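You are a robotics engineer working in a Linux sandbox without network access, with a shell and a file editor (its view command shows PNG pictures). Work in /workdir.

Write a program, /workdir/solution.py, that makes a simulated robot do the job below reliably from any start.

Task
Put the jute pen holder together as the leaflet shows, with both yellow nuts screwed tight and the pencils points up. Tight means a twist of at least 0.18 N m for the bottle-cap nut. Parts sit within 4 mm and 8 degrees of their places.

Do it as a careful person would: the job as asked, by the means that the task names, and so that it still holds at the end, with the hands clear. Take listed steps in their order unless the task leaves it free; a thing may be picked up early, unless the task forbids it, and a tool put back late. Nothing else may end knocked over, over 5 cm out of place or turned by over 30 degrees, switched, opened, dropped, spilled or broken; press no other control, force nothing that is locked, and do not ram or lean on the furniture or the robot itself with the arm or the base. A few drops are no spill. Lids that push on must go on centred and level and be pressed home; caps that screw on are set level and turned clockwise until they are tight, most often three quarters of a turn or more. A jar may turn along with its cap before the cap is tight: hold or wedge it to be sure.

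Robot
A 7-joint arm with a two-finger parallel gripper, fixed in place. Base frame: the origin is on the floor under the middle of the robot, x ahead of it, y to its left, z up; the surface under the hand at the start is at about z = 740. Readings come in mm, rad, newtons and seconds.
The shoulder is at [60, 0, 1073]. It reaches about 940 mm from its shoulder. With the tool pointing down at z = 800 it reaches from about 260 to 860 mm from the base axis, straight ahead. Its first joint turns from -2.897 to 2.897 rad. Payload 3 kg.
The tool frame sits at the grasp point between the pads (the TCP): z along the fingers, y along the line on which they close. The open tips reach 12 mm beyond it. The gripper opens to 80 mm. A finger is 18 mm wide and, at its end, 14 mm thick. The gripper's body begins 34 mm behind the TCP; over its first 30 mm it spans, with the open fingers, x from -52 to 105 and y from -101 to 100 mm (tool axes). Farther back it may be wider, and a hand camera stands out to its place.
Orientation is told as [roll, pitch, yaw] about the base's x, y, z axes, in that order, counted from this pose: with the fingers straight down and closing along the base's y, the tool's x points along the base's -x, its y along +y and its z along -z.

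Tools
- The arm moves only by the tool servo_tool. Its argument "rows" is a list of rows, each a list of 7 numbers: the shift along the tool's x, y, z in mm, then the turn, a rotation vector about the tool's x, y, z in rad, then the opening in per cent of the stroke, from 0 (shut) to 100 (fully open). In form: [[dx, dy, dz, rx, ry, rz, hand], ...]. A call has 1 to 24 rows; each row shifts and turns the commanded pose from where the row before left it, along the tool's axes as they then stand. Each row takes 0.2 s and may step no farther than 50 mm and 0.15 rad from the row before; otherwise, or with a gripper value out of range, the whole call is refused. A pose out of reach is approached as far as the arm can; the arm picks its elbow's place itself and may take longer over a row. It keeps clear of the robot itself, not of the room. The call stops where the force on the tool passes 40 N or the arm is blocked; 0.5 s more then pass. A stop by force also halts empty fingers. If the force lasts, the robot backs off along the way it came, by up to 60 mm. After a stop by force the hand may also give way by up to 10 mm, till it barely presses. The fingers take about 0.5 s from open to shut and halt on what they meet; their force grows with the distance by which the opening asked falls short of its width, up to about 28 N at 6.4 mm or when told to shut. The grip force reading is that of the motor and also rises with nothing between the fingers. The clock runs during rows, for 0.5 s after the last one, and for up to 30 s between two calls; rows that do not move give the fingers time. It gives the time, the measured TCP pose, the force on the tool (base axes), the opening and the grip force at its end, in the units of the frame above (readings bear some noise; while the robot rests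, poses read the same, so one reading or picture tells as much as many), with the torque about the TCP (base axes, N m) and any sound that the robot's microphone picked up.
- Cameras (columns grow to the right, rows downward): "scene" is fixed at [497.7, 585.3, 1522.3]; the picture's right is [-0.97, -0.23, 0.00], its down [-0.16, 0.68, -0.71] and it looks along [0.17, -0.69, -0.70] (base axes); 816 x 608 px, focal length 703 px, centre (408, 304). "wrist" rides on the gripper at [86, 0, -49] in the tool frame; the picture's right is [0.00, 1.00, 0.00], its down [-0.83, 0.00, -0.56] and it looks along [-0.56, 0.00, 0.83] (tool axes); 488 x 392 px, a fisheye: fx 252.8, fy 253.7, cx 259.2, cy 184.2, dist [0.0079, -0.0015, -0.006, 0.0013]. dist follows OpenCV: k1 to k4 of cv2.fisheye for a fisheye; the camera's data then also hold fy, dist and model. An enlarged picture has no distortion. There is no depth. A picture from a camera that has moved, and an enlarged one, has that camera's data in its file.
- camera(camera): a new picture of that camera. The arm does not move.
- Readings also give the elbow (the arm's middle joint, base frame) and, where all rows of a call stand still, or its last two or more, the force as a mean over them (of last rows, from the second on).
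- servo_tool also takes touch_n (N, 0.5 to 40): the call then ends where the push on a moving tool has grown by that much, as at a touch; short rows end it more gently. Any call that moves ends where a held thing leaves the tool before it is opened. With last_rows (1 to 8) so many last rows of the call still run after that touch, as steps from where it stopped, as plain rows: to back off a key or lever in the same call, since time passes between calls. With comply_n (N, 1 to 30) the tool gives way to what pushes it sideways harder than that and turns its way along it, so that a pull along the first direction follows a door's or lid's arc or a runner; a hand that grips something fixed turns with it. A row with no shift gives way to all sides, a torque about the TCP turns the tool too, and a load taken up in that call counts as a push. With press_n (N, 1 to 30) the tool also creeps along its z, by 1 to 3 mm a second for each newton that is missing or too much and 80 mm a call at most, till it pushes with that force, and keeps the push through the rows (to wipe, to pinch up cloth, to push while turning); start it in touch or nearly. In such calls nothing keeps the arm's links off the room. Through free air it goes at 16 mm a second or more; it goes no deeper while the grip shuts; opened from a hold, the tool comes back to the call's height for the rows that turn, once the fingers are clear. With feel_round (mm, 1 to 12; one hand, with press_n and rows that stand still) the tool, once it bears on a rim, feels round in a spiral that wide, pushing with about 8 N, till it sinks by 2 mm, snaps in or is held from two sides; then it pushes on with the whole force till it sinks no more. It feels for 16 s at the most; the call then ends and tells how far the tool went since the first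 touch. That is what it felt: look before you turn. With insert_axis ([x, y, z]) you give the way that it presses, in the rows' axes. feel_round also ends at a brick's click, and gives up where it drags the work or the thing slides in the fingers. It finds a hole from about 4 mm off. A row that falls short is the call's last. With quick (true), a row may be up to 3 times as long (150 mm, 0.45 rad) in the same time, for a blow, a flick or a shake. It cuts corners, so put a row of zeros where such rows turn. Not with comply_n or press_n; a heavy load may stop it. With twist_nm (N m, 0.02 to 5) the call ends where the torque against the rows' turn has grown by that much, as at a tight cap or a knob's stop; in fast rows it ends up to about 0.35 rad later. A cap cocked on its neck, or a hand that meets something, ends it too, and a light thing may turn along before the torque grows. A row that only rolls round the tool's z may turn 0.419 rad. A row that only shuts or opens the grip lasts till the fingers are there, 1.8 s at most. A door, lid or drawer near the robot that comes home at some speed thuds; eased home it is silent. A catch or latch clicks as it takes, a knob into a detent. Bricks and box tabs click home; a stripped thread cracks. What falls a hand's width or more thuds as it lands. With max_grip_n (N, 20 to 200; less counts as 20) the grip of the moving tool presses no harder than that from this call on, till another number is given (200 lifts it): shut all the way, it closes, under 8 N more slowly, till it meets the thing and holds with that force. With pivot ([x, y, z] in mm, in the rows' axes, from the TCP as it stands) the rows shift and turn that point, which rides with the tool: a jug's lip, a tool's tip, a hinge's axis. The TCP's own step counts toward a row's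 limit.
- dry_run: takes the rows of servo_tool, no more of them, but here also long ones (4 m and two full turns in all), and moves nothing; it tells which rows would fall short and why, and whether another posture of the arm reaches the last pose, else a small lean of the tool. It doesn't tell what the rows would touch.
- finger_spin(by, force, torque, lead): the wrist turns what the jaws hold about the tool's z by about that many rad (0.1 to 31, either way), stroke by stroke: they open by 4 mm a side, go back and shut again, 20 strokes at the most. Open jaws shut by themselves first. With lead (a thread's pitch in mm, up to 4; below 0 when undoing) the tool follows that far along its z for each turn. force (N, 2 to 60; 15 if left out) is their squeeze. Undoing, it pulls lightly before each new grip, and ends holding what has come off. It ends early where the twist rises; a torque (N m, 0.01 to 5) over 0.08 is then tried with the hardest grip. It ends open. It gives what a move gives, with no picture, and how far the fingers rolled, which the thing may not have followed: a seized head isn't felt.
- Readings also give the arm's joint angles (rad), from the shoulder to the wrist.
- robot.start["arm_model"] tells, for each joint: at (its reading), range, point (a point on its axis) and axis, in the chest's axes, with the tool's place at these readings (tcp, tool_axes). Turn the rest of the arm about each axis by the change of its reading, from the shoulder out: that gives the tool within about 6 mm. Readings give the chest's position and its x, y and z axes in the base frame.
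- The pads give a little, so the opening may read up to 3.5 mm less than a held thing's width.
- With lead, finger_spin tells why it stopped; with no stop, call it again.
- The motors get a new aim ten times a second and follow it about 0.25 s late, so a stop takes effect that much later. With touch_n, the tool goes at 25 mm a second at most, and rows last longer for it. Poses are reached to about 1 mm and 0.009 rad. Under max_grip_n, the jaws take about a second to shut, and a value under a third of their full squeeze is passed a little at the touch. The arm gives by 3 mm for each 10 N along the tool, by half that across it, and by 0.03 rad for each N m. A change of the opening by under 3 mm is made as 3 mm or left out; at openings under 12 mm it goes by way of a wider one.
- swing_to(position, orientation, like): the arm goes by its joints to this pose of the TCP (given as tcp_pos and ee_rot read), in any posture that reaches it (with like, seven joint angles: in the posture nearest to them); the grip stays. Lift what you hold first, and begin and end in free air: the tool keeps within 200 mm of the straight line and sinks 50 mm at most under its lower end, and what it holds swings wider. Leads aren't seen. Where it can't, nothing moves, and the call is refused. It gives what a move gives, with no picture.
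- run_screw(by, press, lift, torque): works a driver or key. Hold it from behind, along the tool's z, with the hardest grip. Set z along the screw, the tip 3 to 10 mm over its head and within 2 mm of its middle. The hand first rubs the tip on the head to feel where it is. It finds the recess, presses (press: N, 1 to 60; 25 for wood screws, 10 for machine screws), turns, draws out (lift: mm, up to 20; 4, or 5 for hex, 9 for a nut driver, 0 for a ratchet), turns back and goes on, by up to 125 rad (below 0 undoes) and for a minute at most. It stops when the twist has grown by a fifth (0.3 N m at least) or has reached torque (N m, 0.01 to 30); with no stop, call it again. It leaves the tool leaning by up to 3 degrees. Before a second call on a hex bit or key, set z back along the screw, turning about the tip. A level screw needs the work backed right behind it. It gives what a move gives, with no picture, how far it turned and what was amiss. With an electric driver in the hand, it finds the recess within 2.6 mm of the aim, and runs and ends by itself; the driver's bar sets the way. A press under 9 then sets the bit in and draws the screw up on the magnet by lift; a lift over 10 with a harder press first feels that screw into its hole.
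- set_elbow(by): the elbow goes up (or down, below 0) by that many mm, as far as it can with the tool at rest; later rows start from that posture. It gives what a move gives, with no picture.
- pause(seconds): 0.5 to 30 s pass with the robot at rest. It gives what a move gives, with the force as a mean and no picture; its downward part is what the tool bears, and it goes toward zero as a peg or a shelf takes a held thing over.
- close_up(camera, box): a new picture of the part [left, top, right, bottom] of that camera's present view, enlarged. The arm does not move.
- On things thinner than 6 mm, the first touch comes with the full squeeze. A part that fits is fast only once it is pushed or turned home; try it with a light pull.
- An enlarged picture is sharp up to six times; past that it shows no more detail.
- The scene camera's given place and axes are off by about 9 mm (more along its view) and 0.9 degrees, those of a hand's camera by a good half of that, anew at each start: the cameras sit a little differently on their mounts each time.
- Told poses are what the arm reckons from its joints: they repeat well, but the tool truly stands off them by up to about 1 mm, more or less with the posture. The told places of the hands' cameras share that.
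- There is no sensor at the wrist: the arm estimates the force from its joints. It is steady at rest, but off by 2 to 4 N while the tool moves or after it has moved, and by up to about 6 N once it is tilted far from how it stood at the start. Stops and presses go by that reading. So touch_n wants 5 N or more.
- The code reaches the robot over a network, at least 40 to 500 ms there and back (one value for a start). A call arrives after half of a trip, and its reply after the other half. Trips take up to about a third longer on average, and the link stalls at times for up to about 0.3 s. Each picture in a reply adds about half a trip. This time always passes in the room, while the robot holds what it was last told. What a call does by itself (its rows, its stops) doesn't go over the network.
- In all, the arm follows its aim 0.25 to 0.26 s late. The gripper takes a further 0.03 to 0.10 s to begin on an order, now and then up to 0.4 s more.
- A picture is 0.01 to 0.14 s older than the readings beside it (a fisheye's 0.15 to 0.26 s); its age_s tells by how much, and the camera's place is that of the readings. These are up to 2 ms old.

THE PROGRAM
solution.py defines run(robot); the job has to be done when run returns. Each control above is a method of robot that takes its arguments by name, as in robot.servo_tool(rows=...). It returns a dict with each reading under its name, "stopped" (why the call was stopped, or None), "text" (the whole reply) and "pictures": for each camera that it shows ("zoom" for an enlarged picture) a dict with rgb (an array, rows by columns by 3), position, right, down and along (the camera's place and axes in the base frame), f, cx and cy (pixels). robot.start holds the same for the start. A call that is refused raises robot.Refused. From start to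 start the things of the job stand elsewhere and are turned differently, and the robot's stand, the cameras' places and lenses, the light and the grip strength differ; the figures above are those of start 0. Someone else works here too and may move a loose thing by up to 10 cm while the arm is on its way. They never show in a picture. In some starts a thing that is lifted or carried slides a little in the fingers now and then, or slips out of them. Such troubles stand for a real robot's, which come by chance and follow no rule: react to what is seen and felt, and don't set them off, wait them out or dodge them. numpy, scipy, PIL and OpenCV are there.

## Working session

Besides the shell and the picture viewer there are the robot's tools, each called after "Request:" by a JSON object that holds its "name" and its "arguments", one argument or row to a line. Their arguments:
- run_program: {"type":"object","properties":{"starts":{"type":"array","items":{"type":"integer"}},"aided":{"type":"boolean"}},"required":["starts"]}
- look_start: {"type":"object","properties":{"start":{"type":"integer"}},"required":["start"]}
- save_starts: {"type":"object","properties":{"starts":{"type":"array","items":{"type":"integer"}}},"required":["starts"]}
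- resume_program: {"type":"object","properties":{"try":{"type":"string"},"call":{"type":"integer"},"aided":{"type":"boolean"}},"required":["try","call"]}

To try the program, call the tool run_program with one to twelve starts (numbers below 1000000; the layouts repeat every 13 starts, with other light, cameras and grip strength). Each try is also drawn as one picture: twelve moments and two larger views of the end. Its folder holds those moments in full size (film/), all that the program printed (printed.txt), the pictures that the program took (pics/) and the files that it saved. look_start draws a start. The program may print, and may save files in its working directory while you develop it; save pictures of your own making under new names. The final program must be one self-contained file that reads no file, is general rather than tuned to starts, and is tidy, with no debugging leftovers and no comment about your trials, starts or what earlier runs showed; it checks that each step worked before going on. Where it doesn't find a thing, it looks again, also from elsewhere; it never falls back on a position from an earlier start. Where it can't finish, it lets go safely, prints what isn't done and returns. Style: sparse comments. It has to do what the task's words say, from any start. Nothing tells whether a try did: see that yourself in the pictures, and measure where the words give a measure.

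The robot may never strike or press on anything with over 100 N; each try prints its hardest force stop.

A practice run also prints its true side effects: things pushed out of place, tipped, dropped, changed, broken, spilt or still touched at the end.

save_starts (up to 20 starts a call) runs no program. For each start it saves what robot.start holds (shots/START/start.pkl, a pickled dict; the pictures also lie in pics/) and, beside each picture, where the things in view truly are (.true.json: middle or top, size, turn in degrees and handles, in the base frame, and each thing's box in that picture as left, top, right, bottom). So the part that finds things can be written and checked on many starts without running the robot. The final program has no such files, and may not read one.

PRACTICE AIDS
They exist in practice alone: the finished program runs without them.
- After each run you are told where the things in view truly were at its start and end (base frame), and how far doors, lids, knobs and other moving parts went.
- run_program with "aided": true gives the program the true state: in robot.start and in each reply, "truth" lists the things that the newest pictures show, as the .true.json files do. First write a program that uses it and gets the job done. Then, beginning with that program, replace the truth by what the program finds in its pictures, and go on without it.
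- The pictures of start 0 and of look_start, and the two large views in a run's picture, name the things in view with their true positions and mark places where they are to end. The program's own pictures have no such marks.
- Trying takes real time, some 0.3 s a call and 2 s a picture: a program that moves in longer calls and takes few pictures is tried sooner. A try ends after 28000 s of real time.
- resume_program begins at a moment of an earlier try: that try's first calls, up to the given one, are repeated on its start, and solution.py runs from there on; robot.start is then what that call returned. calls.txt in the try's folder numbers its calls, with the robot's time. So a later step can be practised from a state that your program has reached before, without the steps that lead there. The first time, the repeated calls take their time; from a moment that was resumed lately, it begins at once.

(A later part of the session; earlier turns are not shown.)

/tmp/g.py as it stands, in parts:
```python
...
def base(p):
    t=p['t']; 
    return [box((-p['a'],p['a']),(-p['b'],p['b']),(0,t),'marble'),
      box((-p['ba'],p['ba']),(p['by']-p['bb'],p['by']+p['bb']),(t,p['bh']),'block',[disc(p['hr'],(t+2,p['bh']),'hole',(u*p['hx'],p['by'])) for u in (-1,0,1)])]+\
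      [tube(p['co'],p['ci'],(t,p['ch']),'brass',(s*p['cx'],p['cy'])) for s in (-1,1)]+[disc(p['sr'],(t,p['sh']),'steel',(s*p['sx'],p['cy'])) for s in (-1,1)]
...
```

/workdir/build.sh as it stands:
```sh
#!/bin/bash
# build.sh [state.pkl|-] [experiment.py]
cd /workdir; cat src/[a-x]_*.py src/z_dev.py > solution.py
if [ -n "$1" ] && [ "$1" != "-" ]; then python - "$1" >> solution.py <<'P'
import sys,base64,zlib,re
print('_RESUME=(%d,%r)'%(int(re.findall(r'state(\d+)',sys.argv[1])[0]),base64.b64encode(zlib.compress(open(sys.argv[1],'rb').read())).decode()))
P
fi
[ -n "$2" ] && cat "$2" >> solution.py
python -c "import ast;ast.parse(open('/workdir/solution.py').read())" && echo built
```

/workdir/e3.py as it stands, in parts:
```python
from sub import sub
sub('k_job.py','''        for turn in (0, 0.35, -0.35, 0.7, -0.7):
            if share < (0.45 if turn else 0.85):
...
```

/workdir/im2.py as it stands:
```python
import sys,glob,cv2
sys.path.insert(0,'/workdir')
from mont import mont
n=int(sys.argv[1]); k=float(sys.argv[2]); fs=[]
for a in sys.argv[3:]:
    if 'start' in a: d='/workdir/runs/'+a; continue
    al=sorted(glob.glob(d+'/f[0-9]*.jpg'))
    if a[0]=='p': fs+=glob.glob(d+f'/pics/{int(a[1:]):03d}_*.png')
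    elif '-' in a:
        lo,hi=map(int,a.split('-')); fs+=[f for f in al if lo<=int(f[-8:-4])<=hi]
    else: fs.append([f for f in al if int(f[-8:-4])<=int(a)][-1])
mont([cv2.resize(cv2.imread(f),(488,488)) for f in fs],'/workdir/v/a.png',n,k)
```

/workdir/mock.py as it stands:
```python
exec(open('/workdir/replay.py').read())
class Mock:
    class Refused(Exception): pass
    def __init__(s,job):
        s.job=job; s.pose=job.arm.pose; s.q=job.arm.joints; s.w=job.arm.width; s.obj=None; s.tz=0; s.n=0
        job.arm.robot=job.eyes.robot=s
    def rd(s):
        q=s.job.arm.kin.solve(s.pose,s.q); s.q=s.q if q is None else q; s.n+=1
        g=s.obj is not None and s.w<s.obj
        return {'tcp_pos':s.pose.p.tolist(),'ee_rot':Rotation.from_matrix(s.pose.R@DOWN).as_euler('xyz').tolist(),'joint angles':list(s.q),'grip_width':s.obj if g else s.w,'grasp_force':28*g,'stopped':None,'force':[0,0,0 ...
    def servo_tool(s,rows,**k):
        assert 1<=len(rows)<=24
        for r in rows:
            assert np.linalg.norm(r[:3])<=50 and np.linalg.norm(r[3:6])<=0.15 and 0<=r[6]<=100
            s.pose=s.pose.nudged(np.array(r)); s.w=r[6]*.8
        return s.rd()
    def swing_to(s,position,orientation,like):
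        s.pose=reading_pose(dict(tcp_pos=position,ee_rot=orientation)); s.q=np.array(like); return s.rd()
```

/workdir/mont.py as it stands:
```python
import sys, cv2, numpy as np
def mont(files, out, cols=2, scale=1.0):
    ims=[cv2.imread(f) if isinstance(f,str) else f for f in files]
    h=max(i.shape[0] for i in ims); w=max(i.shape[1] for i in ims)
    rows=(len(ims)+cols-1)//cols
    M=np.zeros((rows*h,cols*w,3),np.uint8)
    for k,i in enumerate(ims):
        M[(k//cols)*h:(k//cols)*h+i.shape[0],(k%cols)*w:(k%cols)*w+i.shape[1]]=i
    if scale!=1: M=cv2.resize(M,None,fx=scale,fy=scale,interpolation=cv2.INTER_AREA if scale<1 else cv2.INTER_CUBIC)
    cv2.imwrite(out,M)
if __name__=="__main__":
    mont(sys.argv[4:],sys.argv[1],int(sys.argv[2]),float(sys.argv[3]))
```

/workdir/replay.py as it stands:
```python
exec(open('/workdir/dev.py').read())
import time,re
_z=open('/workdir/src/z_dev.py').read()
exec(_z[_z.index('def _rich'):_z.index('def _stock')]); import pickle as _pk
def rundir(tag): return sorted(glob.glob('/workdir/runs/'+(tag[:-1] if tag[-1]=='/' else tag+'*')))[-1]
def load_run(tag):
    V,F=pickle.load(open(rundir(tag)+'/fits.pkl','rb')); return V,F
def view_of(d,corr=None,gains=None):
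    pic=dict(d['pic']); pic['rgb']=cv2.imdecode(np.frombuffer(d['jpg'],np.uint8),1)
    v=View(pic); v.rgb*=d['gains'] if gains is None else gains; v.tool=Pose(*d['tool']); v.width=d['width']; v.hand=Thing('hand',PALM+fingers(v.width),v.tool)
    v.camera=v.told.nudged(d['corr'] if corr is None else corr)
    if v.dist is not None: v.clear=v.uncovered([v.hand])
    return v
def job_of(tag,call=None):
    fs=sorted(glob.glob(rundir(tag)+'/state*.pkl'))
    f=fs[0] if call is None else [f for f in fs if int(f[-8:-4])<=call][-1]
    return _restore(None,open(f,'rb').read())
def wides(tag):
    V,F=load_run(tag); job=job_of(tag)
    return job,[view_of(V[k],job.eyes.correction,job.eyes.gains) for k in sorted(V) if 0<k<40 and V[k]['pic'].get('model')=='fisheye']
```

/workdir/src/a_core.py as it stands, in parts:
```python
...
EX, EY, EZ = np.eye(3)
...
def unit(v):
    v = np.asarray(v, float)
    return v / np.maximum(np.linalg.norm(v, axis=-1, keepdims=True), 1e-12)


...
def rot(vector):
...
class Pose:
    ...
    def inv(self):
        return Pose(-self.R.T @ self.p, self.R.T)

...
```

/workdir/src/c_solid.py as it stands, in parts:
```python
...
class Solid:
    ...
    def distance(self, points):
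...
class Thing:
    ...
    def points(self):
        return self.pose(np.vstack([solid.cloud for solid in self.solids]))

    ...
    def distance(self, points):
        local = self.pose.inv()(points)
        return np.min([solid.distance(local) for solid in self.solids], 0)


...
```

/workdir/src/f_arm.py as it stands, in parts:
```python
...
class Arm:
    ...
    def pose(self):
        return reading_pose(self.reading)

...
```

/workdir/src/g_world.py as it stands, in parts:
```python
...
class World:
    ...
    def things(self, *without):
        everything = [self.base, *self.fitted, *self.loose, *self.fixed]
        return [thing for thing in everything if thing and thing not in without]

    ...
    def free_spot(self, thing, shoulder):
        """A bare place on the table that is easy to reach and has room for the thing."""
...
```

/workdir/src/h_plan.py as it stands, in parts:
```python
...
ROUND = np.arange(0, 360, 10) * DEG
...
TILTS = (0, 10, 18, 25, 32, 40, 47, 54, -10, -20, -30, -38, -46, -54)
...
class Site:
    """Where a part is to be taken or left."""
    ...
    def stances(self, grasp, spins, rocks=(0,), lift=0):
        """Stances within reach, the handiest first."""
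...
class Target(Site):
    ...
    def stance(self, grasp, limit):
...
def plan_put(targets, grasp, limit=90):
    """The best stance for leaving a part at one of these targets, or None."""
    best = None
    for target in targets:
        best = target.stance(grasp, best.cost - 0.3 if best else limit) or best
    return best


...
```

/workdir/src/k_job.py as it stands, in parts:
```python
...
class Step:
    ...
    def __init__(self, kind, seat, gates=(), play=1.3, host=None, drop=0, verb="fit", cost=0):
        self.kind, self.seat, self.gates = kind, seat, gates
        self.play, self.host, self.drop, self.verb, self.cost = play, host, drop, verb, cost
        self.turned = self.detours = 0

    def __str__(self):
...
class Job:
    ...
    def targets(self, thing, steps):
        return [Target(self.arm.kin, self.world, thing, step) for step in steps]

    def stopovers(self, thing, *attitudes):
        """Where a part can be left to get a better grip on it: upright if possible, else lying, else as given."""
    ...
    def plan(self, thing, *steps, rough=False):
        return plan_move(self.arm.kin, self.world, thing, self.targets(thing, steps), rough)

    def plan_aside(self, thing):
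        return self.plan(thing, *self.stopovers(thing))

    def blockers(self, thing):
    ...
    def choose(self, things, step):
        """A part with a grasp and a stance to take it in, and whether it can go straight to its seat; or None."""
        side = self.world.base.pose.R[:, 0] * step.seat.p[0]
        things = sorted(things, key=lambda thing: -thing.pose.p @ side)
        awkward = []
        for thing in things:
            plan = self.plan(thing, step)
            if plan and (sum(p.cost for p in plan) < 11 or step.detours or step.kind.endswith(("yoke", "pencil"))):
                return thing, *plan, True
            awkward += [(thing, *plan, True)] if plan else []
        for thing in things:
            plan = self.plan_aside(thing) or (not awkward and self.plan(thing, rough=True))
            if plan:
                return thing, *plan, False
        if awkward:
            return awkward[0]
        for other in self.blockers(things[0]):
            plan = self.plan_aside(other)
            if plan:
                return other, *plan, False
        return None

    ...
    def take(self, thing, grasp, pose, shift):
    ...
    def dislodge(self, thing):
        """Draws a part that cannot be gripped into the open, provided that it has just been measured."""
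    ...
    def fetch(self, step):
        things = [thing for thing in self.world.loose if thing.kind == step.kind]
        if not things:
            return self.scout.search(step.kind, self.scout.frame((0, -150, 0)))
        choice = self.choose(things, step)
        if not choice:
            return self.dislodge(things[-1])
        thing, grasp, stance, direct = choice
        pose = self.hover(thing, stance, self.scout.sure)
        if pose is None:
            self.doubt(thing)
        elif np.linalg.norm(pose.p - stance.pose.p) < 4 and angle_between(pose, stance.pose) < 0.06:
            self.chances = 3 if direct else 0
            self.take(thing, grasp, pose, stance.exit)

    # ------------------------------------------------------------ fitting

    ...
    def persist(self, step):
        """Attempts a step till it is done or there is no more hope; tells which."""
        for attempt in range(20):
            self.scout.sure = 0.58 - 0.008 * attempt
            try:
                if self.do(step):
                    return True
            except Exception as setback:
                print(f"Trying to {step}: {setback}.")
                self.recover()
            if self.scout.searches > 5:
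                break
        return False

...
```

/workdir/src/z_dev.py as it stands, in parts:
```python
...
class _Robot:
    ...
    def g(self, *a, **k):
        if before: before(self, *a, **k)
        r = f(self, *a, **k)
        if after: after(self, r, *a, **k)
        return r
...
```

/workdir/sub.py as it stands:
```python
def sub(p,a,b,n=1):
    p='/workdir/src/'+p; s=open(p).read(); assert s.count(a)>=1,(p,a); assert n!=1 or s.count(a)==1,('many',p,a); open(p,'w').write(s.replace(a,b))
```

```bash
cd /workdir && grep -n -v "fit \|      move\|      grip\|truth err\|STATE" runs/043_start106/log.txt | awk '/FORCED.*orange/{f=1} f' | cut -c1-220 | head -70
```

```text
756:[ 693 1119.8] FORCED fling orange divider from 160
757:[ 694 1121.4]   SOUND heard: thud
760:[ 696 1123.4] !!! SETBACK the orange divider slipped out
764:[ 697 1124.6]   SEARCH orange divider [674.47 342.38 934.45]
765:[ 703 1131.3]     candidates orange divider [(0.26, [659, 137, 790])] TRUTH [([666.0, 104.0, 776.0], 85.0, 157)]
766:[ 703 1131.3]     candidates orange divider [(0.58, [668, 105, 772]), (0.46, [685, 83, 742]), (0.26, [656, 139, 772]), (0.18, [652, 97, 772]), (0.17, [675, 89, 742])] TRUTH [([666.0, 104.0, 776.0], 85.0, 157)]
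767:[ 705 1138.0]     candidates orange divider [(0.19, [658, 139, 790])] TRUTH [([666.0, 104.0, 776.0], 85.0, 157)]
768:[ 705 1138.0]     candidates orange divider [(0.74, [667, 103, 772]), (0.36, [681, 81, 742]), (0.2, [652, 143, 772]), (0.14, [674, 89, 742]), (0.09, [693, 105, 742])] TRUTH [([666.0, 104.0, 776.0], 85.0, 157)]
802:[ 713 1153.3]   CONFIRM False orange divider [667.  103.6 773.7] tilt 157 TRUTH [([666.0, 104.0, 776.0], 85.0, 157)]
803:[ 717 1164.2]     candidates orange divider [(0.21, [655, 146, 790])] TRUTH [([666.0, 104.0, 776.0], 85.0, 157)]
804:[ 717 1164.2]     candidates orange divider [(0.17, [657, 136, 772])] TRUTH [([666.0, 104.0, 776.0], 85.0, 157)]
805:[ 719 1171.2]     candidates orange divider [(0.14, [651, 136, 790])] TRUTH [([666.0, 104.0, 776.0], 85.0, 157)]
806:[ 719 1171.2]     candidates orange divider [(0.64, [666, 104, 772]), (0.45, [685, 87, 742]), (0.26, [656, 90, 772]), (0.22, [682, 89, 772]), (0.19, [658, 136, 772])] TRUTH [([666.0, 104.0, 776.0], 85.0, 157)]
807:[ 723 1181.7]     candidates orange divider [(0.25, [645, 129, 790]), (0.23, [635, 159, 790]), (0.22, [542, 289, 790])] TRUTH [([666.0, 104.0, 776.0], 85.0, 157)]
808:[ 723 1181.7]     candidates orange divider [(0.31, [675, 304, 772])] TRUTH [([666.0, 104.0, 776.0], 85.0, 157)]
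809:[ 727 1190.8]     candidates orange divider [(0.23, [651, 128, 790]), (0.14, [590, 261, 790]), (0.1, [629, 155, 790])] TRUTH [([666.0, 104.0, 776.0], 85.0, 157)]
810:[ 727 1190.8]     candidates orange divider [(0.75, [666, 104, 772]), (0.44, [665, 94, 772]), (0.35, [689, 89, 742]), (0.32, [688, 72, 742]), (-0.26, [560, -141, 772])] TRUTH [([666.0, 104.0, 776.0], 85.0, 157)]
811:[ 731 1202.3]     candidates orange divider [(0.18, [628, 157, 790]), (0.13, [590, 261, 790]), (0.13, [624, 184, 790])] TRUTH [([666.0, 104.0, 776.0], 85.0, 157)]
812:[ 731 1202.3]     candidates orange divider [(0.75, [665, 105, 772]), (0.39, [664, 90, 772]), (0.28, [674, 79, 742]), (0.23, [694, 110, 742]), (0.23, [695, 65, 742])] TRUTH [([666.0, 104.0, 776.0], 85.0, 157)]
813:[ 731 1202.3] !!! SETBACK the orange divider is not to be found
816:[ 731 1202.3]   SEARCH orange divider [674.47 342.38 934.45]
817:[ 737 1215.0]     candidates orange divider [(0.15, [654, 143, 790]), (0.11, [668, 134, 790])] TRUTH [([666.0, 104.0, 776.0], 85.0, 157)]
818:[ 737 1215.0]     candidates orange divider [(0.53, [668, 105, 772]), (0.44, [684, 80, 742]), (0.24, [674, 86, 742]), (0.19, [657, 139, 772]), (0.19, [652, 97, 772])] TRUTH [([666.0, 104.0, 776.0], 85.0, 157)]
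865:[ 745 1229.3]   CONFIRM True orange divider [665.9 104.1 775.9] tilt 157 TRUTH [([666.0, 104.0, 776.0], 85.0, 157)]
866:[ 745 1229.3]   traced False
869:[ 745 1229.3]   planning rough=True True 0.1s
870:[ 745 1229.3]   plan STOPOVER c5.0+0.2 w40 at [ 0.  0. 20.] tilt 27 pick hd 96 roll -23 op 54 rm 12.0 slack 58
875:[ 754 1254.6]   taken width 39.4
878:[ 755 1254.6]   put seat [  61.15 -173.83   61.7 ] c24.2 hd 97 op 48 rm 12.0 lift 0
883:[ 763 1266.5]   lowered foot 61.3 F [0.5, -0.9, -0.7]
885:[ 766 1270.3]   SEARCH orange divider [428.62 253.69 775.29]
886:[ 773 1277.4]     candidates orange divider [(0.22, [535, 268, 790]), (0.22, [538, 283, 790]), (0.2, [544, 312, 790])] TRUTH [([427.0, 246.0, 768.0], 85.0, 180)]
887:[ 773 1277.4]     candidates orange divider [(0.97, [426, 240, 772]), (0.43, [424, 268, 772]), (0.32, [421, 240, 742]), (0.3, [446, 248, 742])] TRUTH [([427.0, 246.0, 768.0], 85.0, 180)]
888:[ 775 1284.1]       SWING posture off [-0.14  0.    0.14 -0.   -0.    0.    0.  ]
889:[ 779 1288.9]       SWING posture off [-0.17  0.    0.17 -0.   -0.01  0.    0.01]
924:[ 781 1290.1]   CONFIRM True orange divider [427.1 245.7 767.4] tilt 180 TRUTH [([427.0, 246.0, 768.0], 85.0, 180)]
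925:[ 781 1290.1]   traced False
928:[ 781 1290.1]   planning rough=True True 0.1s
929:[ 781 1290.1]   plan STOPOVER c5.0+0.2 w40 at [ 0.  0. 20.] tilt 44 pick hd 96 roll -0 op 54 rm 12.0 slack 217
934:[ 790 1307.5]   taken width 38.7
937:[ 791 1307.5]   put seat [  79.38 -176.45   56.52] c24.2 hd 96 op 48 rm 12.0 lift 0
942:[ 796 1314.4]   lowered foot 55.3 F [1.7, 0.3, -1.4]
946:[ 799 1318.2]   planning rough=True True 0.1s
947:[ 799 1318.2]   plan STOPOVER c5.0+0.2 w40 at [ 0.  0. 20.] tilt 44 pick hd 96 roll -0 op 54 rm 12.0 slack 219
952:[ 806 1328.7]   taken width 39.0
955:[ 807 1328.7]   put seat [  79.58 -176.44   56.68] c24.2 hd 96 op 48 rm 12.0 lift 0
960:[ 812 1335.5]   lowered foot 56.6 F [-0.1, 0.0, 1.6]
964:[ 815 1339.5]   planning rough=True True 0.2s
965:[ 815 1339.5]   plan STOPOVER c5.0+0.2 w40 at [ 0.  0. 20.] tilt 44 pick hd 96 roll 0 op 54 rm 12.0 slack 219
980:[ 822 1350.7]   taken width 38.9
983:[ 823 1350.7]   put seat [  79.5  -176.35   56.63] c24.2 hd 96 op 48 rm 12.0 lift 0
988:[ 828 1357.6]   lowered foot 55.3 F [0.5, 0.5, -2.0]
992:[ 831 1361.5]   planning rough=True True 0.2s
993:[ 831 1361.5]   plan STOPOVER c5.0+0.2 w40 at [ 0.  0. 20.] tilt 44 pick hd 96 roll 0 op 54 rm 12.0 slack 219
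997:[ 838 1372.1]   taken width 38.6
1000:[ 839 1372.1]   put seat [  79.59 -176.64   56.66] c24.2 hd 96 op 48 rm 12.0 lift 0
1005:[ 844 1379.0]   lowered foot 55.7 F [1.1, 0.1, -1.3]
1009:[ 847 1383.2]   planning rough=True True 0.1s
1010:[ 847 1383.2]   plan STOPOVER c5.0+0.2 w40 at [ 0.  0. 20.] tilt 44 pick hd 96 roll 0 op 54 rm 12.0 slack 221
1015:[ 854 1393.8]   taken width 38.6
1018:[ 855 1393.8]   put seat [  79.7  -176.46   56.77] c24.2 hd 97 op 48 rm 12.0 lift 0
1023:[ 860 1400.7]   lowered foot 55.6 F [0.8, 0.0, -2.1]
1025:[ 863 1404.6]   SEARCH orange divider [423.58 245.83 768.67]
1026:[ 869 1410.6]     candidates orange divider [(0.28, [543, 308, 790]), (0.27, [536, 277, 790]), (0.13, [550, 341, 790]), (-0.02, [585, 329, 760])] TRUTH []
1027:[ 869 1410.6]     candidates orange divider [(0.99, [424, 252, 772]), (0.47, [422, 270, 772]), (0.3, [418, 251, 742]), (0.25, [441, 234, 742]), (0.01, [650, 99, 772])] TRUTH []
1028:[ 871 1417.6]       SWING posture off [-0.13  0.    0.13 -0.   -0.   -0.    0.01]
1029:[ 875 1422.4]       SWING posture off [-0.17  0.    0.17 -0.   -0.    0.01 -0.  ]
1049:[ 877 1423.6]   CONFIRM True orange divider [423.4 247.4 767.6] tilt 180 TRUTH []
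1050:[ 877 1423.6]   traced False
1053:[ 877 1423.6]   planning rough=True True 0.2s
```

```bash
cd /workdir && cat > t_106.py <<'E'
exec(open('/workdir/mock.py').read())
for call in (745,799):
    job=job_of('043_start106/',call); th=[t for t in job.world.loose if t.kind=='orange divider'][0]
    t=time.time(); so=job.stopovers(th); p=job.plan(th,*so,rough=True); print(call,len(so),time.time()-t,p and (p[0].cost,p[1].cost,p[0].width,p[0].pose((0,0,3)),p[1].pose.R[:,2]))
    if p:
        put=plan_put(job.targets(th,so),p[0]); print(put.cost,put.lift,put.pose.R[:,2],put.step.seat.lean)
E
OMP_NUM_THREADS=1 python t_106.py; grep -n -v "fit \|      move\|      grip\|truth err\|STATE\|candidates" runs/043_start108/log.txt | awk '/FORCED.*yoke/{f=1} f' | cut -c1-200 | head -60
```

```text
745 16 4.11011266708374 (5.0, np.float64(7.293546413443462), 40, array([ 0.,  0., 20.]), array([-0.712, -0.057, -0.7  ]))
16.913119237730477 8 [-0.    -0.719 -0.695] 1.5707963267948892
799 16 3.0698940753936768 (7.55, np.float64(0.6445677233669163), 40, array([-0.   , -8.641, 23.213]), array([ 0.868, -0.08 , -0.49 ]))
12.336093351179866 0 [-0.166  0.456 -0.875] 1.5707963267948923
168:[ 170  299.4] FORCED fling yoke from 140
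169:[ 171  301.1]   SOUND heard: thud
172:[ 173  303.6] !!! SETBACK the yoke slipped out
183:[ 185  317.6]   SEARCH yoke [518.03 586.96 916.5 ]
211:[ 199  343.7]   CONFIRM True yoke [557.8 633.3 756.9] tilt 14 TRUTH [([557.0, 633.0, 754.0], -63.0, 164)]
212:[ 199  343.7]   traced False
215:[ 199  343.7]   planning rough=True True 1.7s
216:[ 199  343.7]   plan STOPOVER c6.2+10.8 w32 at [115.   0.   8.] tilt -34 pick hd -6 roll -15 op 46 rm 2.7 slack 8
223:[ 208  370.3] !!! SETBACK the grip missed
227:[ 209  374.3]   planning rough=True True 1.6s
228:[ 209  374.3]   plan STOPOVER c6.2+11.0 w32 at [115.   0.   8.] tilt -34 pick hd -7 roll -15 op 46 rm 2.3 slack 9
233:[ 211  377.7]   planning rough=True True 1.5s
234:[ 211  377.7]   plan STOPOVER c6.2+14.3 w32 at [115.   0.   8.] tilt -34 pick hd -5 roll -15 op 46 rm 3.6 slack 1
235:[ 211  377.7] !!! SETBACK a place is out of reach
236:[ 211  377.7]       at [623.8 534.4 819.6] q [0.57 1.31 0.15 0.66 0.46 1.37 1.65]
240:[ 212  381.7]   planning rough=True True 1.7s
241:[ 212  381.7]   plan STOPOVER c9.2+14.0 w32 at [112.   0.  12.] tilt -51 pick hd -5 roll -15 op 46 rm 1.1 slack 9
258:[ 219  396.2] !!! SETBACK the grip missed
262:[ 220  399.6]   planning rough=True True 1.6s
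263:[ 220  399.6]   plan STOPOVER c10.4+12.9 w32 at [113.   0.  14.] tilt -51 pick hd -5 roll -15 op 46 rm 2.2 slack 11
278:[ 222  403.1]   planning rough=True True 1.7s
279:[ 222  403.1]   plan STOPOVER c5.4+12.0 w32 at [114.  -0.   9.] tilt 17 pick hd 169 roll 15 op 46 rm 3.3 slack 5
280:[ 222  403.1] !!! SETBACK a place is out of reach
281:[ 222  403.1]       at [621.5 538.9 819.5] q [0.46 1.33 0.28 0.71 0.61 1.35 1.52]
284:[ 222  403.1]   planning rough=True True 1.6s
285:[ 222  403.1]   plan STOPOVER c5.4+12.2 w32 at [114.   0.   9.] tilt -17 pick hd -11 roll -15 op 46 rm 3.3 slack 5
286:[ 222  403.1] !!! SETBACK a place is out of reach
287:[ 222  403.1]       at [621.5 538.9 819.5] q [0.46 1.33 0.28 0.71 0.61 1.35 1.52]
290:[ 222  403.1]   planning rough=True True 1.8s
291:[ 222  403.1]   plan STOPOVER c5.4+19.0 w32 at [114.  -0.   9.] tilt 17 pick hd 169 roll 15 op 46 rm 3.3 slack 5
292:[ 222  403.1] !!! SETBACK a place is out of reach
293:[ 222  403.1]       at [621.5 538.9 819.5] q [0.46 1.33 0.28 0.71 0.61 1.35 1.52]
296:[ 222  403.1]   planning rough=True True 1.7s
297:[ 222  403.1]   plan STOPOVER c5.4+19.2 w32 at [114.   0.   9.] tilt -17 pick hd -11 roll -15 op 46 rm 3.3 slack 5
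298:[ 222  403.1] !!! SETBACK a place is out of reach
299:[ 222  403.1]       at [621.5 538.9 819.5] q [0.46 1.33 0.28 0.71 0.61 1.35 1.52]
302:[ 222  403.1]   planning rough=True True 1.8s
303:[ 222  403.1]   plan STOPOVER c9.0+18.6 w32 at [110.   0.  14.] tilt -34 pick hd -11 roll -15 op 46 rm 2.4 slack 23
310:[ 229  427.2] !!! SETBACK the grip missed
314:[ 230  430.5]   planning rough=True True 1.7s
315:[ 230  430.5]   plan STOPOVER c9.0+11.7 w32 at [110.   0.  14.] tilt -34 pick hd -11 roll -15 op 46 rm 2.2 slack 23
322:[ 237  442.9] !!! SETBACK the grip missed
326:[ 238  447.3]   planning rough=True True 1.7s
327:[ 238  447.3]   plan STOPOVER c9.0+12.8 w32 at [110.   0.  14.] tilt 34 pick hd 169 roll 15 op 46 rm 0.7 slack 25
345:[ 247  467.6] !!! SETBACK the grip missed
349:[ 248  472.1]   planning rough=True True 1.7s
350:[ 248  472.1]   plan STOPOVER c5.4+26.2 w32 at [114.  -0.   9.] tilt 17 pick hd 168 roll 15 op 46 rm 3.9 slack 7
351:[ 248  472.1] !!! SETBACK a place is out of reach
352:[ 248  472.1]       at [618.1 546.8 854.6] q [ 0.57  1.17  0.15  0.83  0.48  1.29 -1.43]
355:[ 248  472.1]   planning rough=True True 1.7s
356:[ 248  472.1]   plan STOPOVER c5.4+26.4 w32 at [114.   0.   9.] tilt -17 pick hd -12 roll -15 op 46 rm 3.9 slack 7
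357:[ 250  482.9]       SWING posture off [ 0.03 -0.   -0.08 -0.    0.08  0.01 -0.02]
364:[ 257  493.9] !!! SETBACK the grip missed
365:[ 257  493.9]  line 2664, in _experiment
366:    job.assemble(); job.stand_back()
367:    ~~~~~~~~~~~~^^
368:  File "solution.py", line 2435, in assemble
369:    if self.persist(step):
370:       ~~~~~~~~~~~~^^^^^^
371:  File "solution.py", line 2424, in persist
```

```bash
cd /workdir && sed -n 213,260p runs/043_start108/log.txt | cut -c1-190; python im2.py 3 1.0 043_start108/ 195-220
```

```text
[ 199  343.7] === STEP fit the yoke [ 0. 16. 52.]
[ 199  343.7] STATE yoke
[ 199  343.7]   planning rough=True True 1.7s
[ 199  343.7]   plan STOPOVER c6.2+10.8 w32 at [115.   0.   8.] tilt -34 pick hd -6 roll -15 op 46 rm 2.7 slack 8
[ 203  361.3]     fit yoke           sh 0.84 d [ 1.16 -0.77 -0.42] deg [-0.  -0.  -0.2] 0.2s
[ 203  361.3]         truth err [ 1.98 -0.42  2.46] tilt 164 mine 14.0
[ 205  366.4]       move ok err [0.62 0.17 0.  ] mrad [ 2. -6. -1.] F [-0.9, -0.9, 0.9] touch
[ 206  367.8]       grip (18,) -> 18.1 0.5 F [-1.0, -1.0, 1.8]
[ 207  368.9]       grip (18.0,) -> 18.1 0.7 F [-1.0, -1.0, 1.9]
[ 208  370.3]       grip (46,) -> 46.2 0.1 F [-1.0, -1.0, 1.3]
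[ 208  370.3] !!! SETBACK the grip missed
[ 209  374.3]       move ok err [-0.05  0.7   0.59] mrad [0. 0. 0.] F [-1.7, -2.2, 0.4] touch
[ 209  374.3] === STEP fit the yoke [ 0. 16. 52.]
[ 209  374.3] STATE yoke
[ 209  374.3]   planning rough=True True 1.6s
[ 209  374.3]   plan STOPOVER c6.2+11.0 w32 at [115.   0.   8.] tilt -34 pick hd -7 roll -15 op 46 rm 2.3 slack 9
[ 211  377.7]     fit yoke           sh 0.77 d [-1.5   2.84  0.36] deg [-0.  -0.   1.8] 0.2s
[ 211  377.7]         truth err [ 1.48 -0.59  2.82] tilt 165 mine 14.0
[ 211  377.7] === STEP fit the yoke [ 0. 16. 52.]
[ 211  377.7] STATE yoke
[ 211  377.7]   planning rough=True True 1.5s
[ 211  377.7]   plan STOPOVER c6.2+14.3 w32 at [115.   0.   8.] tilt -34 pick hd -5 roll -15 op 46 rm 3.6 slack 1
[ 211  377.7] !!! SETBACK a place is out of reach
[ 211  377.7]       at [623.8 534.4 819.6] q [0.57 1.31 0.15 0.66 0.46 1.37 1.65]
[ 212  381.7]       move ok err [ 0.46  0.32 -0.49] mrad [0. 0. 0.] F [-1.2, -1.3, 0.9] touch
[ 212  381.7] === STEP fit the yoke [ 0. 16. 52.]
[ 212  381.7] STATE yoke
[ 212  381.7]   planning rough=True True 1.7s
[ 212  381.7]   plan STOPOVER c9.2+14.0 w32 at [112.   0.  12.] tilt -51 pick hd -5 roll -15 op 46 rm 1.1 slack 9
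[ 214  385.7]     fit yoke           sh 0.69 d [ 0.33 -0.34 -0.19] deg [-0.  -0.  -0.1] 0.2s
[ 214  385.7]         truth err [ 1.8  -0.93  2.63] tilt 165 mine 14.0
[ 214  385.7]     fit yoke           sh 0.08 d [-11.34 -10.78  -0.02] deg [-0.  -0.   1.3] 0.2s
[ 214  385.7]     fit yoke           sh 0.40 d [-10.84 -15.49   0.  ] deg [-0.  -0.  -0.2] 0.2s
[ 214  385.7]         truth err [0.64 1.24 2.82] tilt 165 mine 14.0
[ 214  385.7]     fit yoke           sh 0.27 d [ 1.23 -0.66 -0.13] deg [-0.  -0.  -0.2] 0.2s
[ 214  385.7]     fit yoke           sh 0.10 d [12.42 10.01 -0.07] deg [-0.  -0.  -1.7] 0.2s
[ 214  385.7]         truth err [-6.1   9.43  2.75] tilt 165 mine 14.0
[ 214  385.7]     fit yoke           sh 0.70 d [10.3  16.95 -0.26] deg [-0.  -0.  -0.1] 0.2s
[ 214  385.7]         truth err [ 1.78 -0.96  2.56] tilt 165 mine 14.0
[ 214  385.7]     fit yoke           sh 0.34 d [-5.69  7.68 -1.09] deg [ 0.  -0.   0.2] 0.2s
[ 214  385.7]         truth err [  5.79 -10.23   1.73] tilt 165 mine 14.0
[ 216  392.3]       move ok err [0.31 0.09 0.89] mrad [-4.  0. -3.] F [-1.9, 0.4, 0.2] touch
[ 217  393.7]       grip (18,) -> 18.4 0.5 F [-1.5, 0.2, 0.9]
[ 218  394.8]       grip (18.0,) -> 18.4 0.2 F [-1.5, 0.1, 0.9]
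[ 219  396.2]       grip (46,) -> 46.2 0.0 F [-1.7, 0.0, 0.8]
[ 219  396.2] !!! SETBACK the grip missed
[ 220  399.6]       move ok err [0.15 0.52 0.54] mrad [0. 0. 0.] F [-2.4, -0.4, 0.4] touch
[ 220  399.6] === STEP fit the yoke [ 0. 16. 52.]
```

View /workdir/v/a.png

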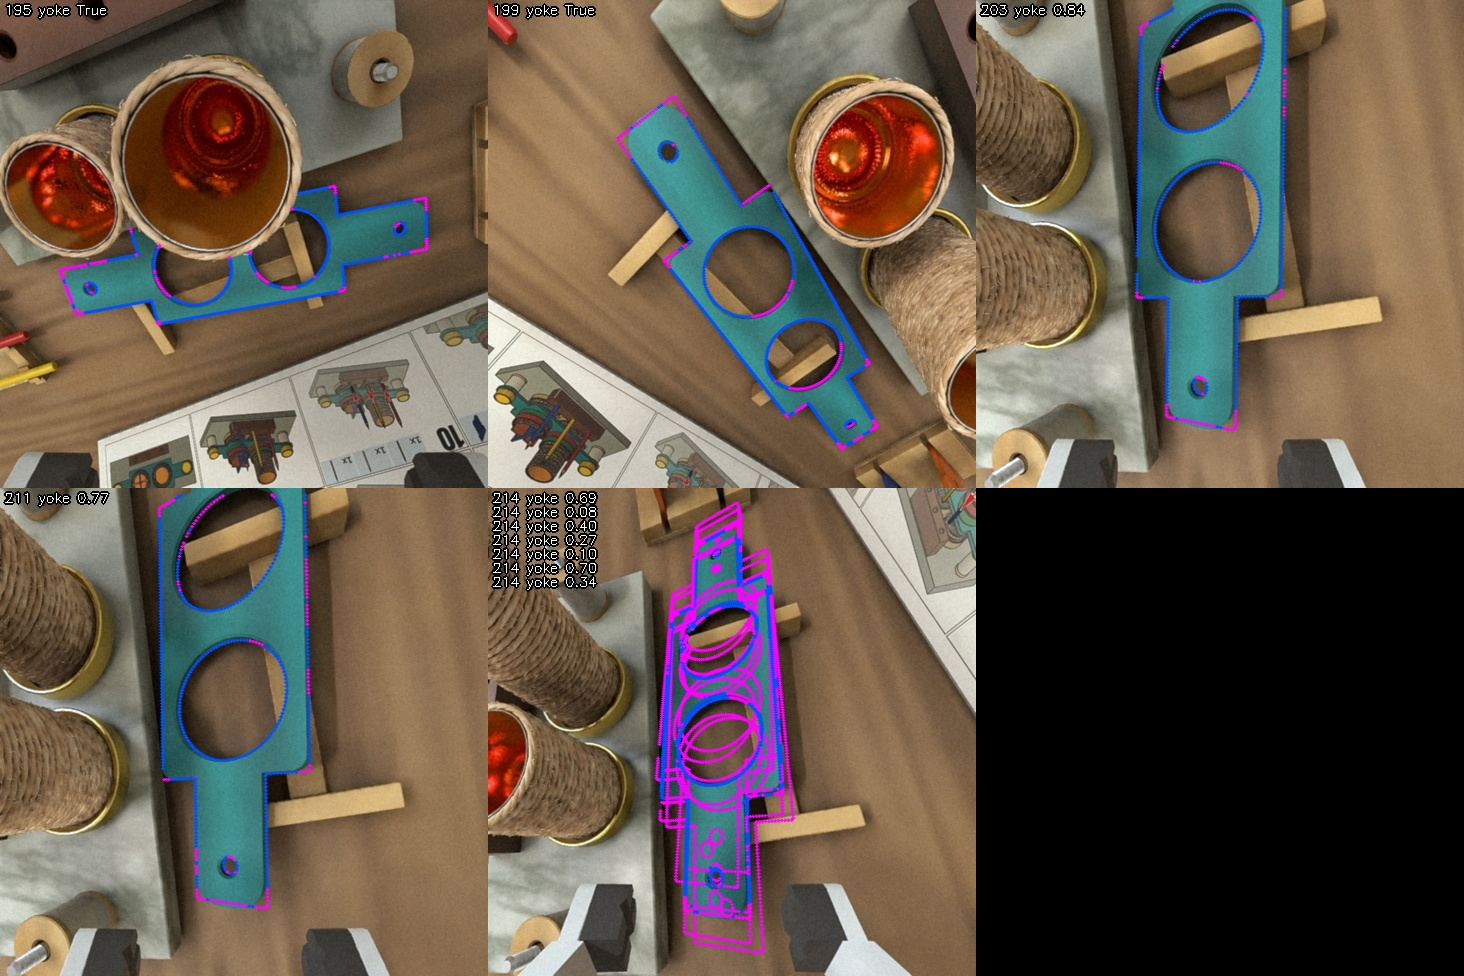

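```bash
cd /workdir && python - <<'E'
from sub import sub
sub('k_job.py','''        self.turned = self.detours = 0
''','''        self.turned = self.detours = self.fumbles = 0
''')
sub('k_job.py','''    def plan_aside(self, thing):
        return self.plan(thing, *self.stopovers(thing))
''','''    def plan_aside(self, thing, rough=False):
        return self.plan(thing, *self.stopovers(thing), rough=rough)
''')
sub('k_job.py','''            plan = self.plan_aside(thing) or (not awkward and self.plan(thing, rough=True))
            if plan:
''','''            plan = self.plan_aside(thing)
            if not plan and not awkward and step.fumbles < 3:
                step.fumbles += 1
                plan = (step.detours and self.plan_aside(thing, rough=True)) or self.plan(thing, rough=True)
            if plan:
''')
sub('k_job.py','''        if not choice:
            return self.dislodge(things[-1])
''','''        if not choice:
            step.fumbles *= things[-1] is not self.scout.confirmed
            return self.dislodge(things[-1])
''')
sub('k_job.py','''            self.take(thing, grasp, pose, stance.exit)
''','''            self.take(thing, grasp, pose, stance.exit)
            step.fumbles = 0
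''')
sub('k_job.py','''        for attempt in range(20):
            self.scout.sure = 0.58 - 0.008 * attempt
''','''        for attempt in range(32):
            self.scout.sure = max(0.58 - 0.008 * attempt, 0.43)
''')
E
cat x_one.py; ls runs/043_start108/state* | sed -n 5,12p; ./build.sh runs/043_start108/state0199.pkl x_one.py
```

```text
_LIM=[6,2600]
def _experiment(job):
    print(job.persist(job.left[0])); job.stand_back()
runs/043_start108/state0159.pkl
runs/043_start108/state0174.pkl
runs/043_start108/state0199.pkl
runs/043_start108/state0209.pkl
runs/043_start108/state0211.pkl
runs/043_start108/state0212.pkl
runs/043_start108/state0220.pkl
runs/043_start108/state0222.pkl
built
```

Request:
{"name": "resume_program", "arguments": {
  "try": "043_start108",
  "call": 199,
  "aided": true
}}

```text
start 108: the program ran to its end; ended at 458 s after 57 calls; force stops 0; side effects: none; picture: runs/045_start108/film.png
truly, at the start (base frame, mm): marble pen holder base middle [488.0, 563.0, 773.0], turned -55.0 degrees; tall twine-wound can middle [261.0, 650.0, 798.0], turned -169.0 degrees; short twine-wound can middle [348.0, 542.0, 775.0], turned -25.0 degrees; white cotton reel middle [283.0, 441.0, 757.0], turned 63.0 degrees; white cotton reel middle [341.0, 744.0, 757.0], turned -2.0 degrees; plywood yoke middle [588.0, 630.0, 758.0], turned -52.0 degrees; red bangle middle [372.0, 332.0, 746.0], turned -95.0 degrees; green bangle middle [455.0, 266.0, 746.0], turned -116.0 degrees; green bangle middle [589.0, 413.0, 746.0], turned 35.0 degrees; red bangle middle [628.0, 328.0, 746.0], turned -116.0 degrees; orange divider middle [432.0, 769.0, 772.0], turned -52.0 degrees; blue divider middle [467.0, 796.0, 772.0], turned -52.0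 degrees; red colouring pencil middle [704.0, 442.0, 758.0], turned -142.0 degrees; yellow colouring pencil middle [731.0, 463.0, 758.0], turned 38.0 degrees; blue colouring pencil middle [674.0, 419.0, 758.0], turned 38.0 degrees; bottle-cap nut middle [185.0, 744.0, 747.0], turned -125.0 degrees
truly, at the end (base frame, mm): marble pen holder base middle [487.0, 563.0, 773.0], turned -56.0 degrees; tall twine-wound can middle [482.0, 600.0, 816.0], turned 175.0 degrees; short twine-wound can middle [520.0, 546.0, 793.0], turned -28.0 degrees; white cotton reel middle [560.0, 486.0, 775.0], turned -12.0 degrees; white cotton reel middle [441.0, 659.0, 775.0], turned -79.0 degrees; plywood yoke middle [549.0, 637.0, 754.0], turned -58.0 degrees; red bangle middle [372.0, 332.0, 746.0], turned -95.0 degrees; green bangle middle [455.0, 266.0, 746.0], turned -116.0 degrees; green bangle middle [589.0, 413.0, 746.0], turned 35.0 degrees; red bangle middle [628.0, 328.0, 746.0], turned -116.0 degrees; orange divider middle [432.0, 769.0, 772.0], turned -52.0 degrees; blue divider middle [467.0, 796.0, 772.0], turned -52.0 degrees; red colouring pencil middle [704.0, 442.0, 758.0], turned -142.0 degrees; yellow colouring pencil middle [731.0, 463.0, 758.0], turned 38.0 degrees; blue colouring pencil middle [565.0, 204.0, 744.0], turned 90.0 degrees; bottle-cap nut middle [185.0, 744.0, 747.0], turned -125.0 degrees
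Trying to fit the yoke: the grip missed.
Trying to fit the yoke: the grip missed.
Trying to fit the yoke: a place is out of reach.
Trying to fit the yoke: a place is out of reach.
Trying to fit the yoke: a place is out of reach.
Trying to fit the yoke: the yoke cannot be gripped where it is.
ne 2099, in dislodge
    raise Setback(f"the {thing.kind} cannot be gripped where it is")
          ~~~~~~~^^^^^^^^^^^^^^^^^^^^^^^^^^^^^^^^^^^^^^^^^^^^^^^^^^^
  File "solution.py", line 2630, in _sb
    if _S[n] > _LIM[0] or _S["clock"] > _LIM[1]: raise KeyboardInterrupt("dev abort")
                                                 ^^^^^^^^^^^^^^^^^^^^^^^^^^^^^^^^^^^^
KeyboardInterrupt: dev abort

calls 256 clock 457.9 left 18 setbacks 7
```

```bash
cd /workdir && grep -n -v "fit \|      move\|      grip\|truth err\|STATE\|candidates" runs/045_start108/log.txt | cut -c1-170 | head -60
```

```text
3:[ 199    0.0]   planning rough=True True 1.6s
4:[ 199    0.0]   plan STOPOVER c6.2+10.8 w32 at [115.   0.   8.] tilt -34 pick hd -6 roll -15 op 46 rm 2.7 slack 8
11:[ 208  361.9] !!! SETBACK the grip missed
15:[ 209  365.6]   planning rough=True True 1.5s
16:[ 209  365.6]   plan STOPOVER c6.2+11.0 w32 at [115.   0.   8.] tilt -34 pick hd -7 roll -15 op 46 rm 2.3 slack 9
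23:[ 216  378.2] !!! SETBACK the grip missed
27:[ 217  382.0]   planning rough=True True 1.5s
28:[ 217  382.0]   plan STOPOVER c6.2+11.8 w32 at [115.   0.   8.] tilt -34 pick hd -8 roll -15 op 46 rm 1.7 slack 12
33:[ 219  385.3]   planning rough=True True 1.5s
34:[ 219  385.3]   blockers ['blue pencil']
35:[ 219  385.3]   plan STOPOVER c1.0+0.4 w7 at [-3.  0. 72.] tilt 54 pick hd 3 roll 12 op 21 rm 3.3 slack 64
48:[ 229  404.4]   taken width 6.2
51:[ 230  404.4]   put seat [ 302.78 -193.25    4.  ] c2.1 hd 56 op 15 rm 12.0 lift 4
56:[ 238  416.8]   lowered foot 9.7 F [-0.7, -0.5, 0.5]
60:[ 241  421.1]   planning rough=True True 1.8s
61:[ 241  421.1]   plan STOPOVER c10.4+13.2 w32 at [113.   0.  14.] tilt -51 pick hd -2 roll -15 op 46 rm 6.4 slack 3
62:[ 241  421.1] !!! SETBACK a place is out of reach
63:[ 241  421.1]       at [573.3 203.7 800.4] q [0.29 0.75 0.03 1.66 0.18 1.34 0.23]
66:[ 241  421.1]   planning rough=True False 1.7s
67:[ 241  421.1]   planning rough=True True 1.6s
68:[ 241  421.1]   plan STOPOVER c9.2+21.4 w32 at [112.   0.  12.] tilt -51 pick hd -2 roll -15 op 46 rm 5.3 slack 2
69:[ 241  421.1] !!! SETBACK a place is out of reach
70:[ 241  421.1]       at [573.3 203.7 800.4] q [0.29 0.75 0.03 1.66 0.18 1.34 0.23]
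73:[ 241  421.1]   planning rough=True False 1.6s
74:[ 241  421.1]   planning rough=True True 1.6s
75:[ 241  421.1]   plan STOPOVER c9.2+28.4 w32 at [112.   0.  12.] tilt -51 pick hd -2 roll -15 op 46 rm 5.3 slack 2
76:[ 241  421.1] !!! SETBACK a place is out of reach
77:[ 241  421.1]       at [573.3 203.7 800.4] q [0.29 0.75 0.03 1.66 0.18 1.34 0.23]
80:[ 241  421.1]   planning rough=True False 1.5s
81:[ 241  421.1]   blockers []
82:[ 241  421.1] !!! SETBACK the yoke cannot be gripped where it is
85:[ 241  421.1]   SEARCH yoke [550.68 635.49 756.74]
115:[ 256  457.9]   CONFIRM True yoke [549.2 636.7 756.2] tilt 12 TRUTH [([549.0, 637.0, 754.0], -58.0, 166)]
116:[ 256  457.9]   traced False
119:[ 256  457.9]   planning rough=True True 1.5s
120:[ 256  457.9]   blockers []
121:[ 256  457.9] !!! SETBACK the yoke cannot be gripped where it is
122:[ 256  457.9] Traceback (most recent call last):
123:  File "solution.py", line 2642, in run
124:    _S["job"] = job; _experiment(job)
125:                     ~~~~~~~~~~~^^^^^
126:  File "solution.py", line 2650, in _experiment
127:    print(job.persist(job.left[0])); job.stand_back()
128:          ~~~~~~~~~~~^^^^^^^^^^^^^
129:  File "solution.py", line 2439, in persist
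130:    if self.do(step):
131:       ~~~~~~~^^^^^^
132:  File "solution.py", line 2539, in g
133:    r = f(self, *a, **k)
134:  File "solution.py", line 2416, in do
135:    self.fetch(step)
136:    ~~~~~~~~~~^^^^^^
137:  File "solution.py", line 2114, in fetch
138:    return self.dislodge(things[-1])
139:           ~~~~~~~~~~~~~^^^^^^^^^^^^
140:  File "solution.py", line 2539, in g
141:    r = f(self, *a, **k)
142:  File "solution.py", line 2099, in dislodge
143:    raise Setback(f"the {thing.kind} cannot be gripped where it is")
144:          ~~~~~~~^^^^^^^^^^^^^^^^^^^^^^^^^^^^^^^^^^^^^^^^^^^^^^^^^^^
```

```bash
cd /workdir && cat > t_108.py <<'E'
exec(open('/workdir/mock.py').read())
job=job_of('045_start108/',256); thing=[t for t in job.world.loose if t.kind=='yoke'][0]; kin,world=job.arm.kin,job.world
own = thing.points(); B=world.base.pose.inv()
print('yoke',B(thing.pose.p),(B*thing.pose).R, 'shoulder',B(kin.shoulder))
for x in (0,-70,70,-100,100):
    c=thing.pose((x,0,0))
    top = own[np.argmax(own[:, 2] - np.linalg.norm((own - c)[:, :2], axis=1))]
    site = Site(kin, world, thing, Pose(top), (0,), 50)
    beside = site.hard[thing.distance(site.hard) < 70]
    toward, shifts = unit(world.free_spot(thing, kin.shoulder) - top), []
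    for angle in ROUND:
        way = np.outer(range(0, 64, 4), rot(EZ * angle) @ EX)
        rooms = np.array([thing.distance(beside - shift).min(initial=2) for shift in way])
        shifts.append(way[np.minimum.accumulate(rooms) > rooms[0] - 1][-1])
    site.exits = sorted((shift for shift in shifts if np.linalg.norm(shift) > 15),key=lambda shift: -shift @ toward - np.linalg.norm(shift))
    best = None
    for grasp in sorted((Grasp((0, 0, over(0, tilt)), 0, tilt) for tilt in TILTS), key=lambda g: g.cost):
        best = site.best(site.stances(grasp, ROUND), 0, best.cost - 1 if best else 40) or best
    print(x,B(top),rooms[0],[ (B.R@e).round()[:2] for e in site.exits], best and (best.cost,best.exit))
for x in (-121,121):
  for y in (-16,16): print(x,y,B(thing.pose((x,y,0))))
E
OMP_NUM_THREADS=1 python t_108.py; python im2.py 2 1.3 045_start108/ 245-256
```

```text
yoke [-25.956  92.689  12.098] [[ 0.998  0.034 -0.047]
 [-0.043  0.977 -0.207]
 [ 0.039  0.208  0.977]] shoulder [ 224.145 -670.891  331.353]
0 [-24.641  93.207  16.569] 0.7207244248040068 [array([-16.,   1.]), array([-16.,   4.]), array([-15.,   7.])] None
-70 [-94.883  96.229  13.797] 0.7207244248040068 [array([-16.,   1.]), array([-16.,   4.]), array([-15.,   7.])] (np.float64(7.792964877064177), array([-8.   , 13.856,  0.   ]))
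70 [42.671 90.275 19.217] 0.7207244248040068 [array([-16.,   1.]), array([-16.,   4.]), array([-15.,   7.])] (np.float64(4.978059015898163), array([-5.472, 15.035,  0.   ]))
-100 [-126.67    97.605   12.545] 0.7207244248040068 [array([-16.,   1.]), array([-16.,   4.]), array([-15.,   7.])] (np.float64(5.439371072831106), array([-8.   , 13.856,  0.   ]))
100 [74.459 88.899 20.47 ] 0.7207244248040068 [array([-16.,   1.]), array([-16.,   4.]), array([-15.,   7.])] (np.float64(1.5304604950165155), array([-5.472, 15.035,  0.   ]))
-121 -16 [-147.295   82.278    4.006]
-121 16 [-146.204  113.557   10.67 ]
121 -16 [94.291 71.82  13.525]
121 16 [ 95.383 103.099  20.19 ]
```

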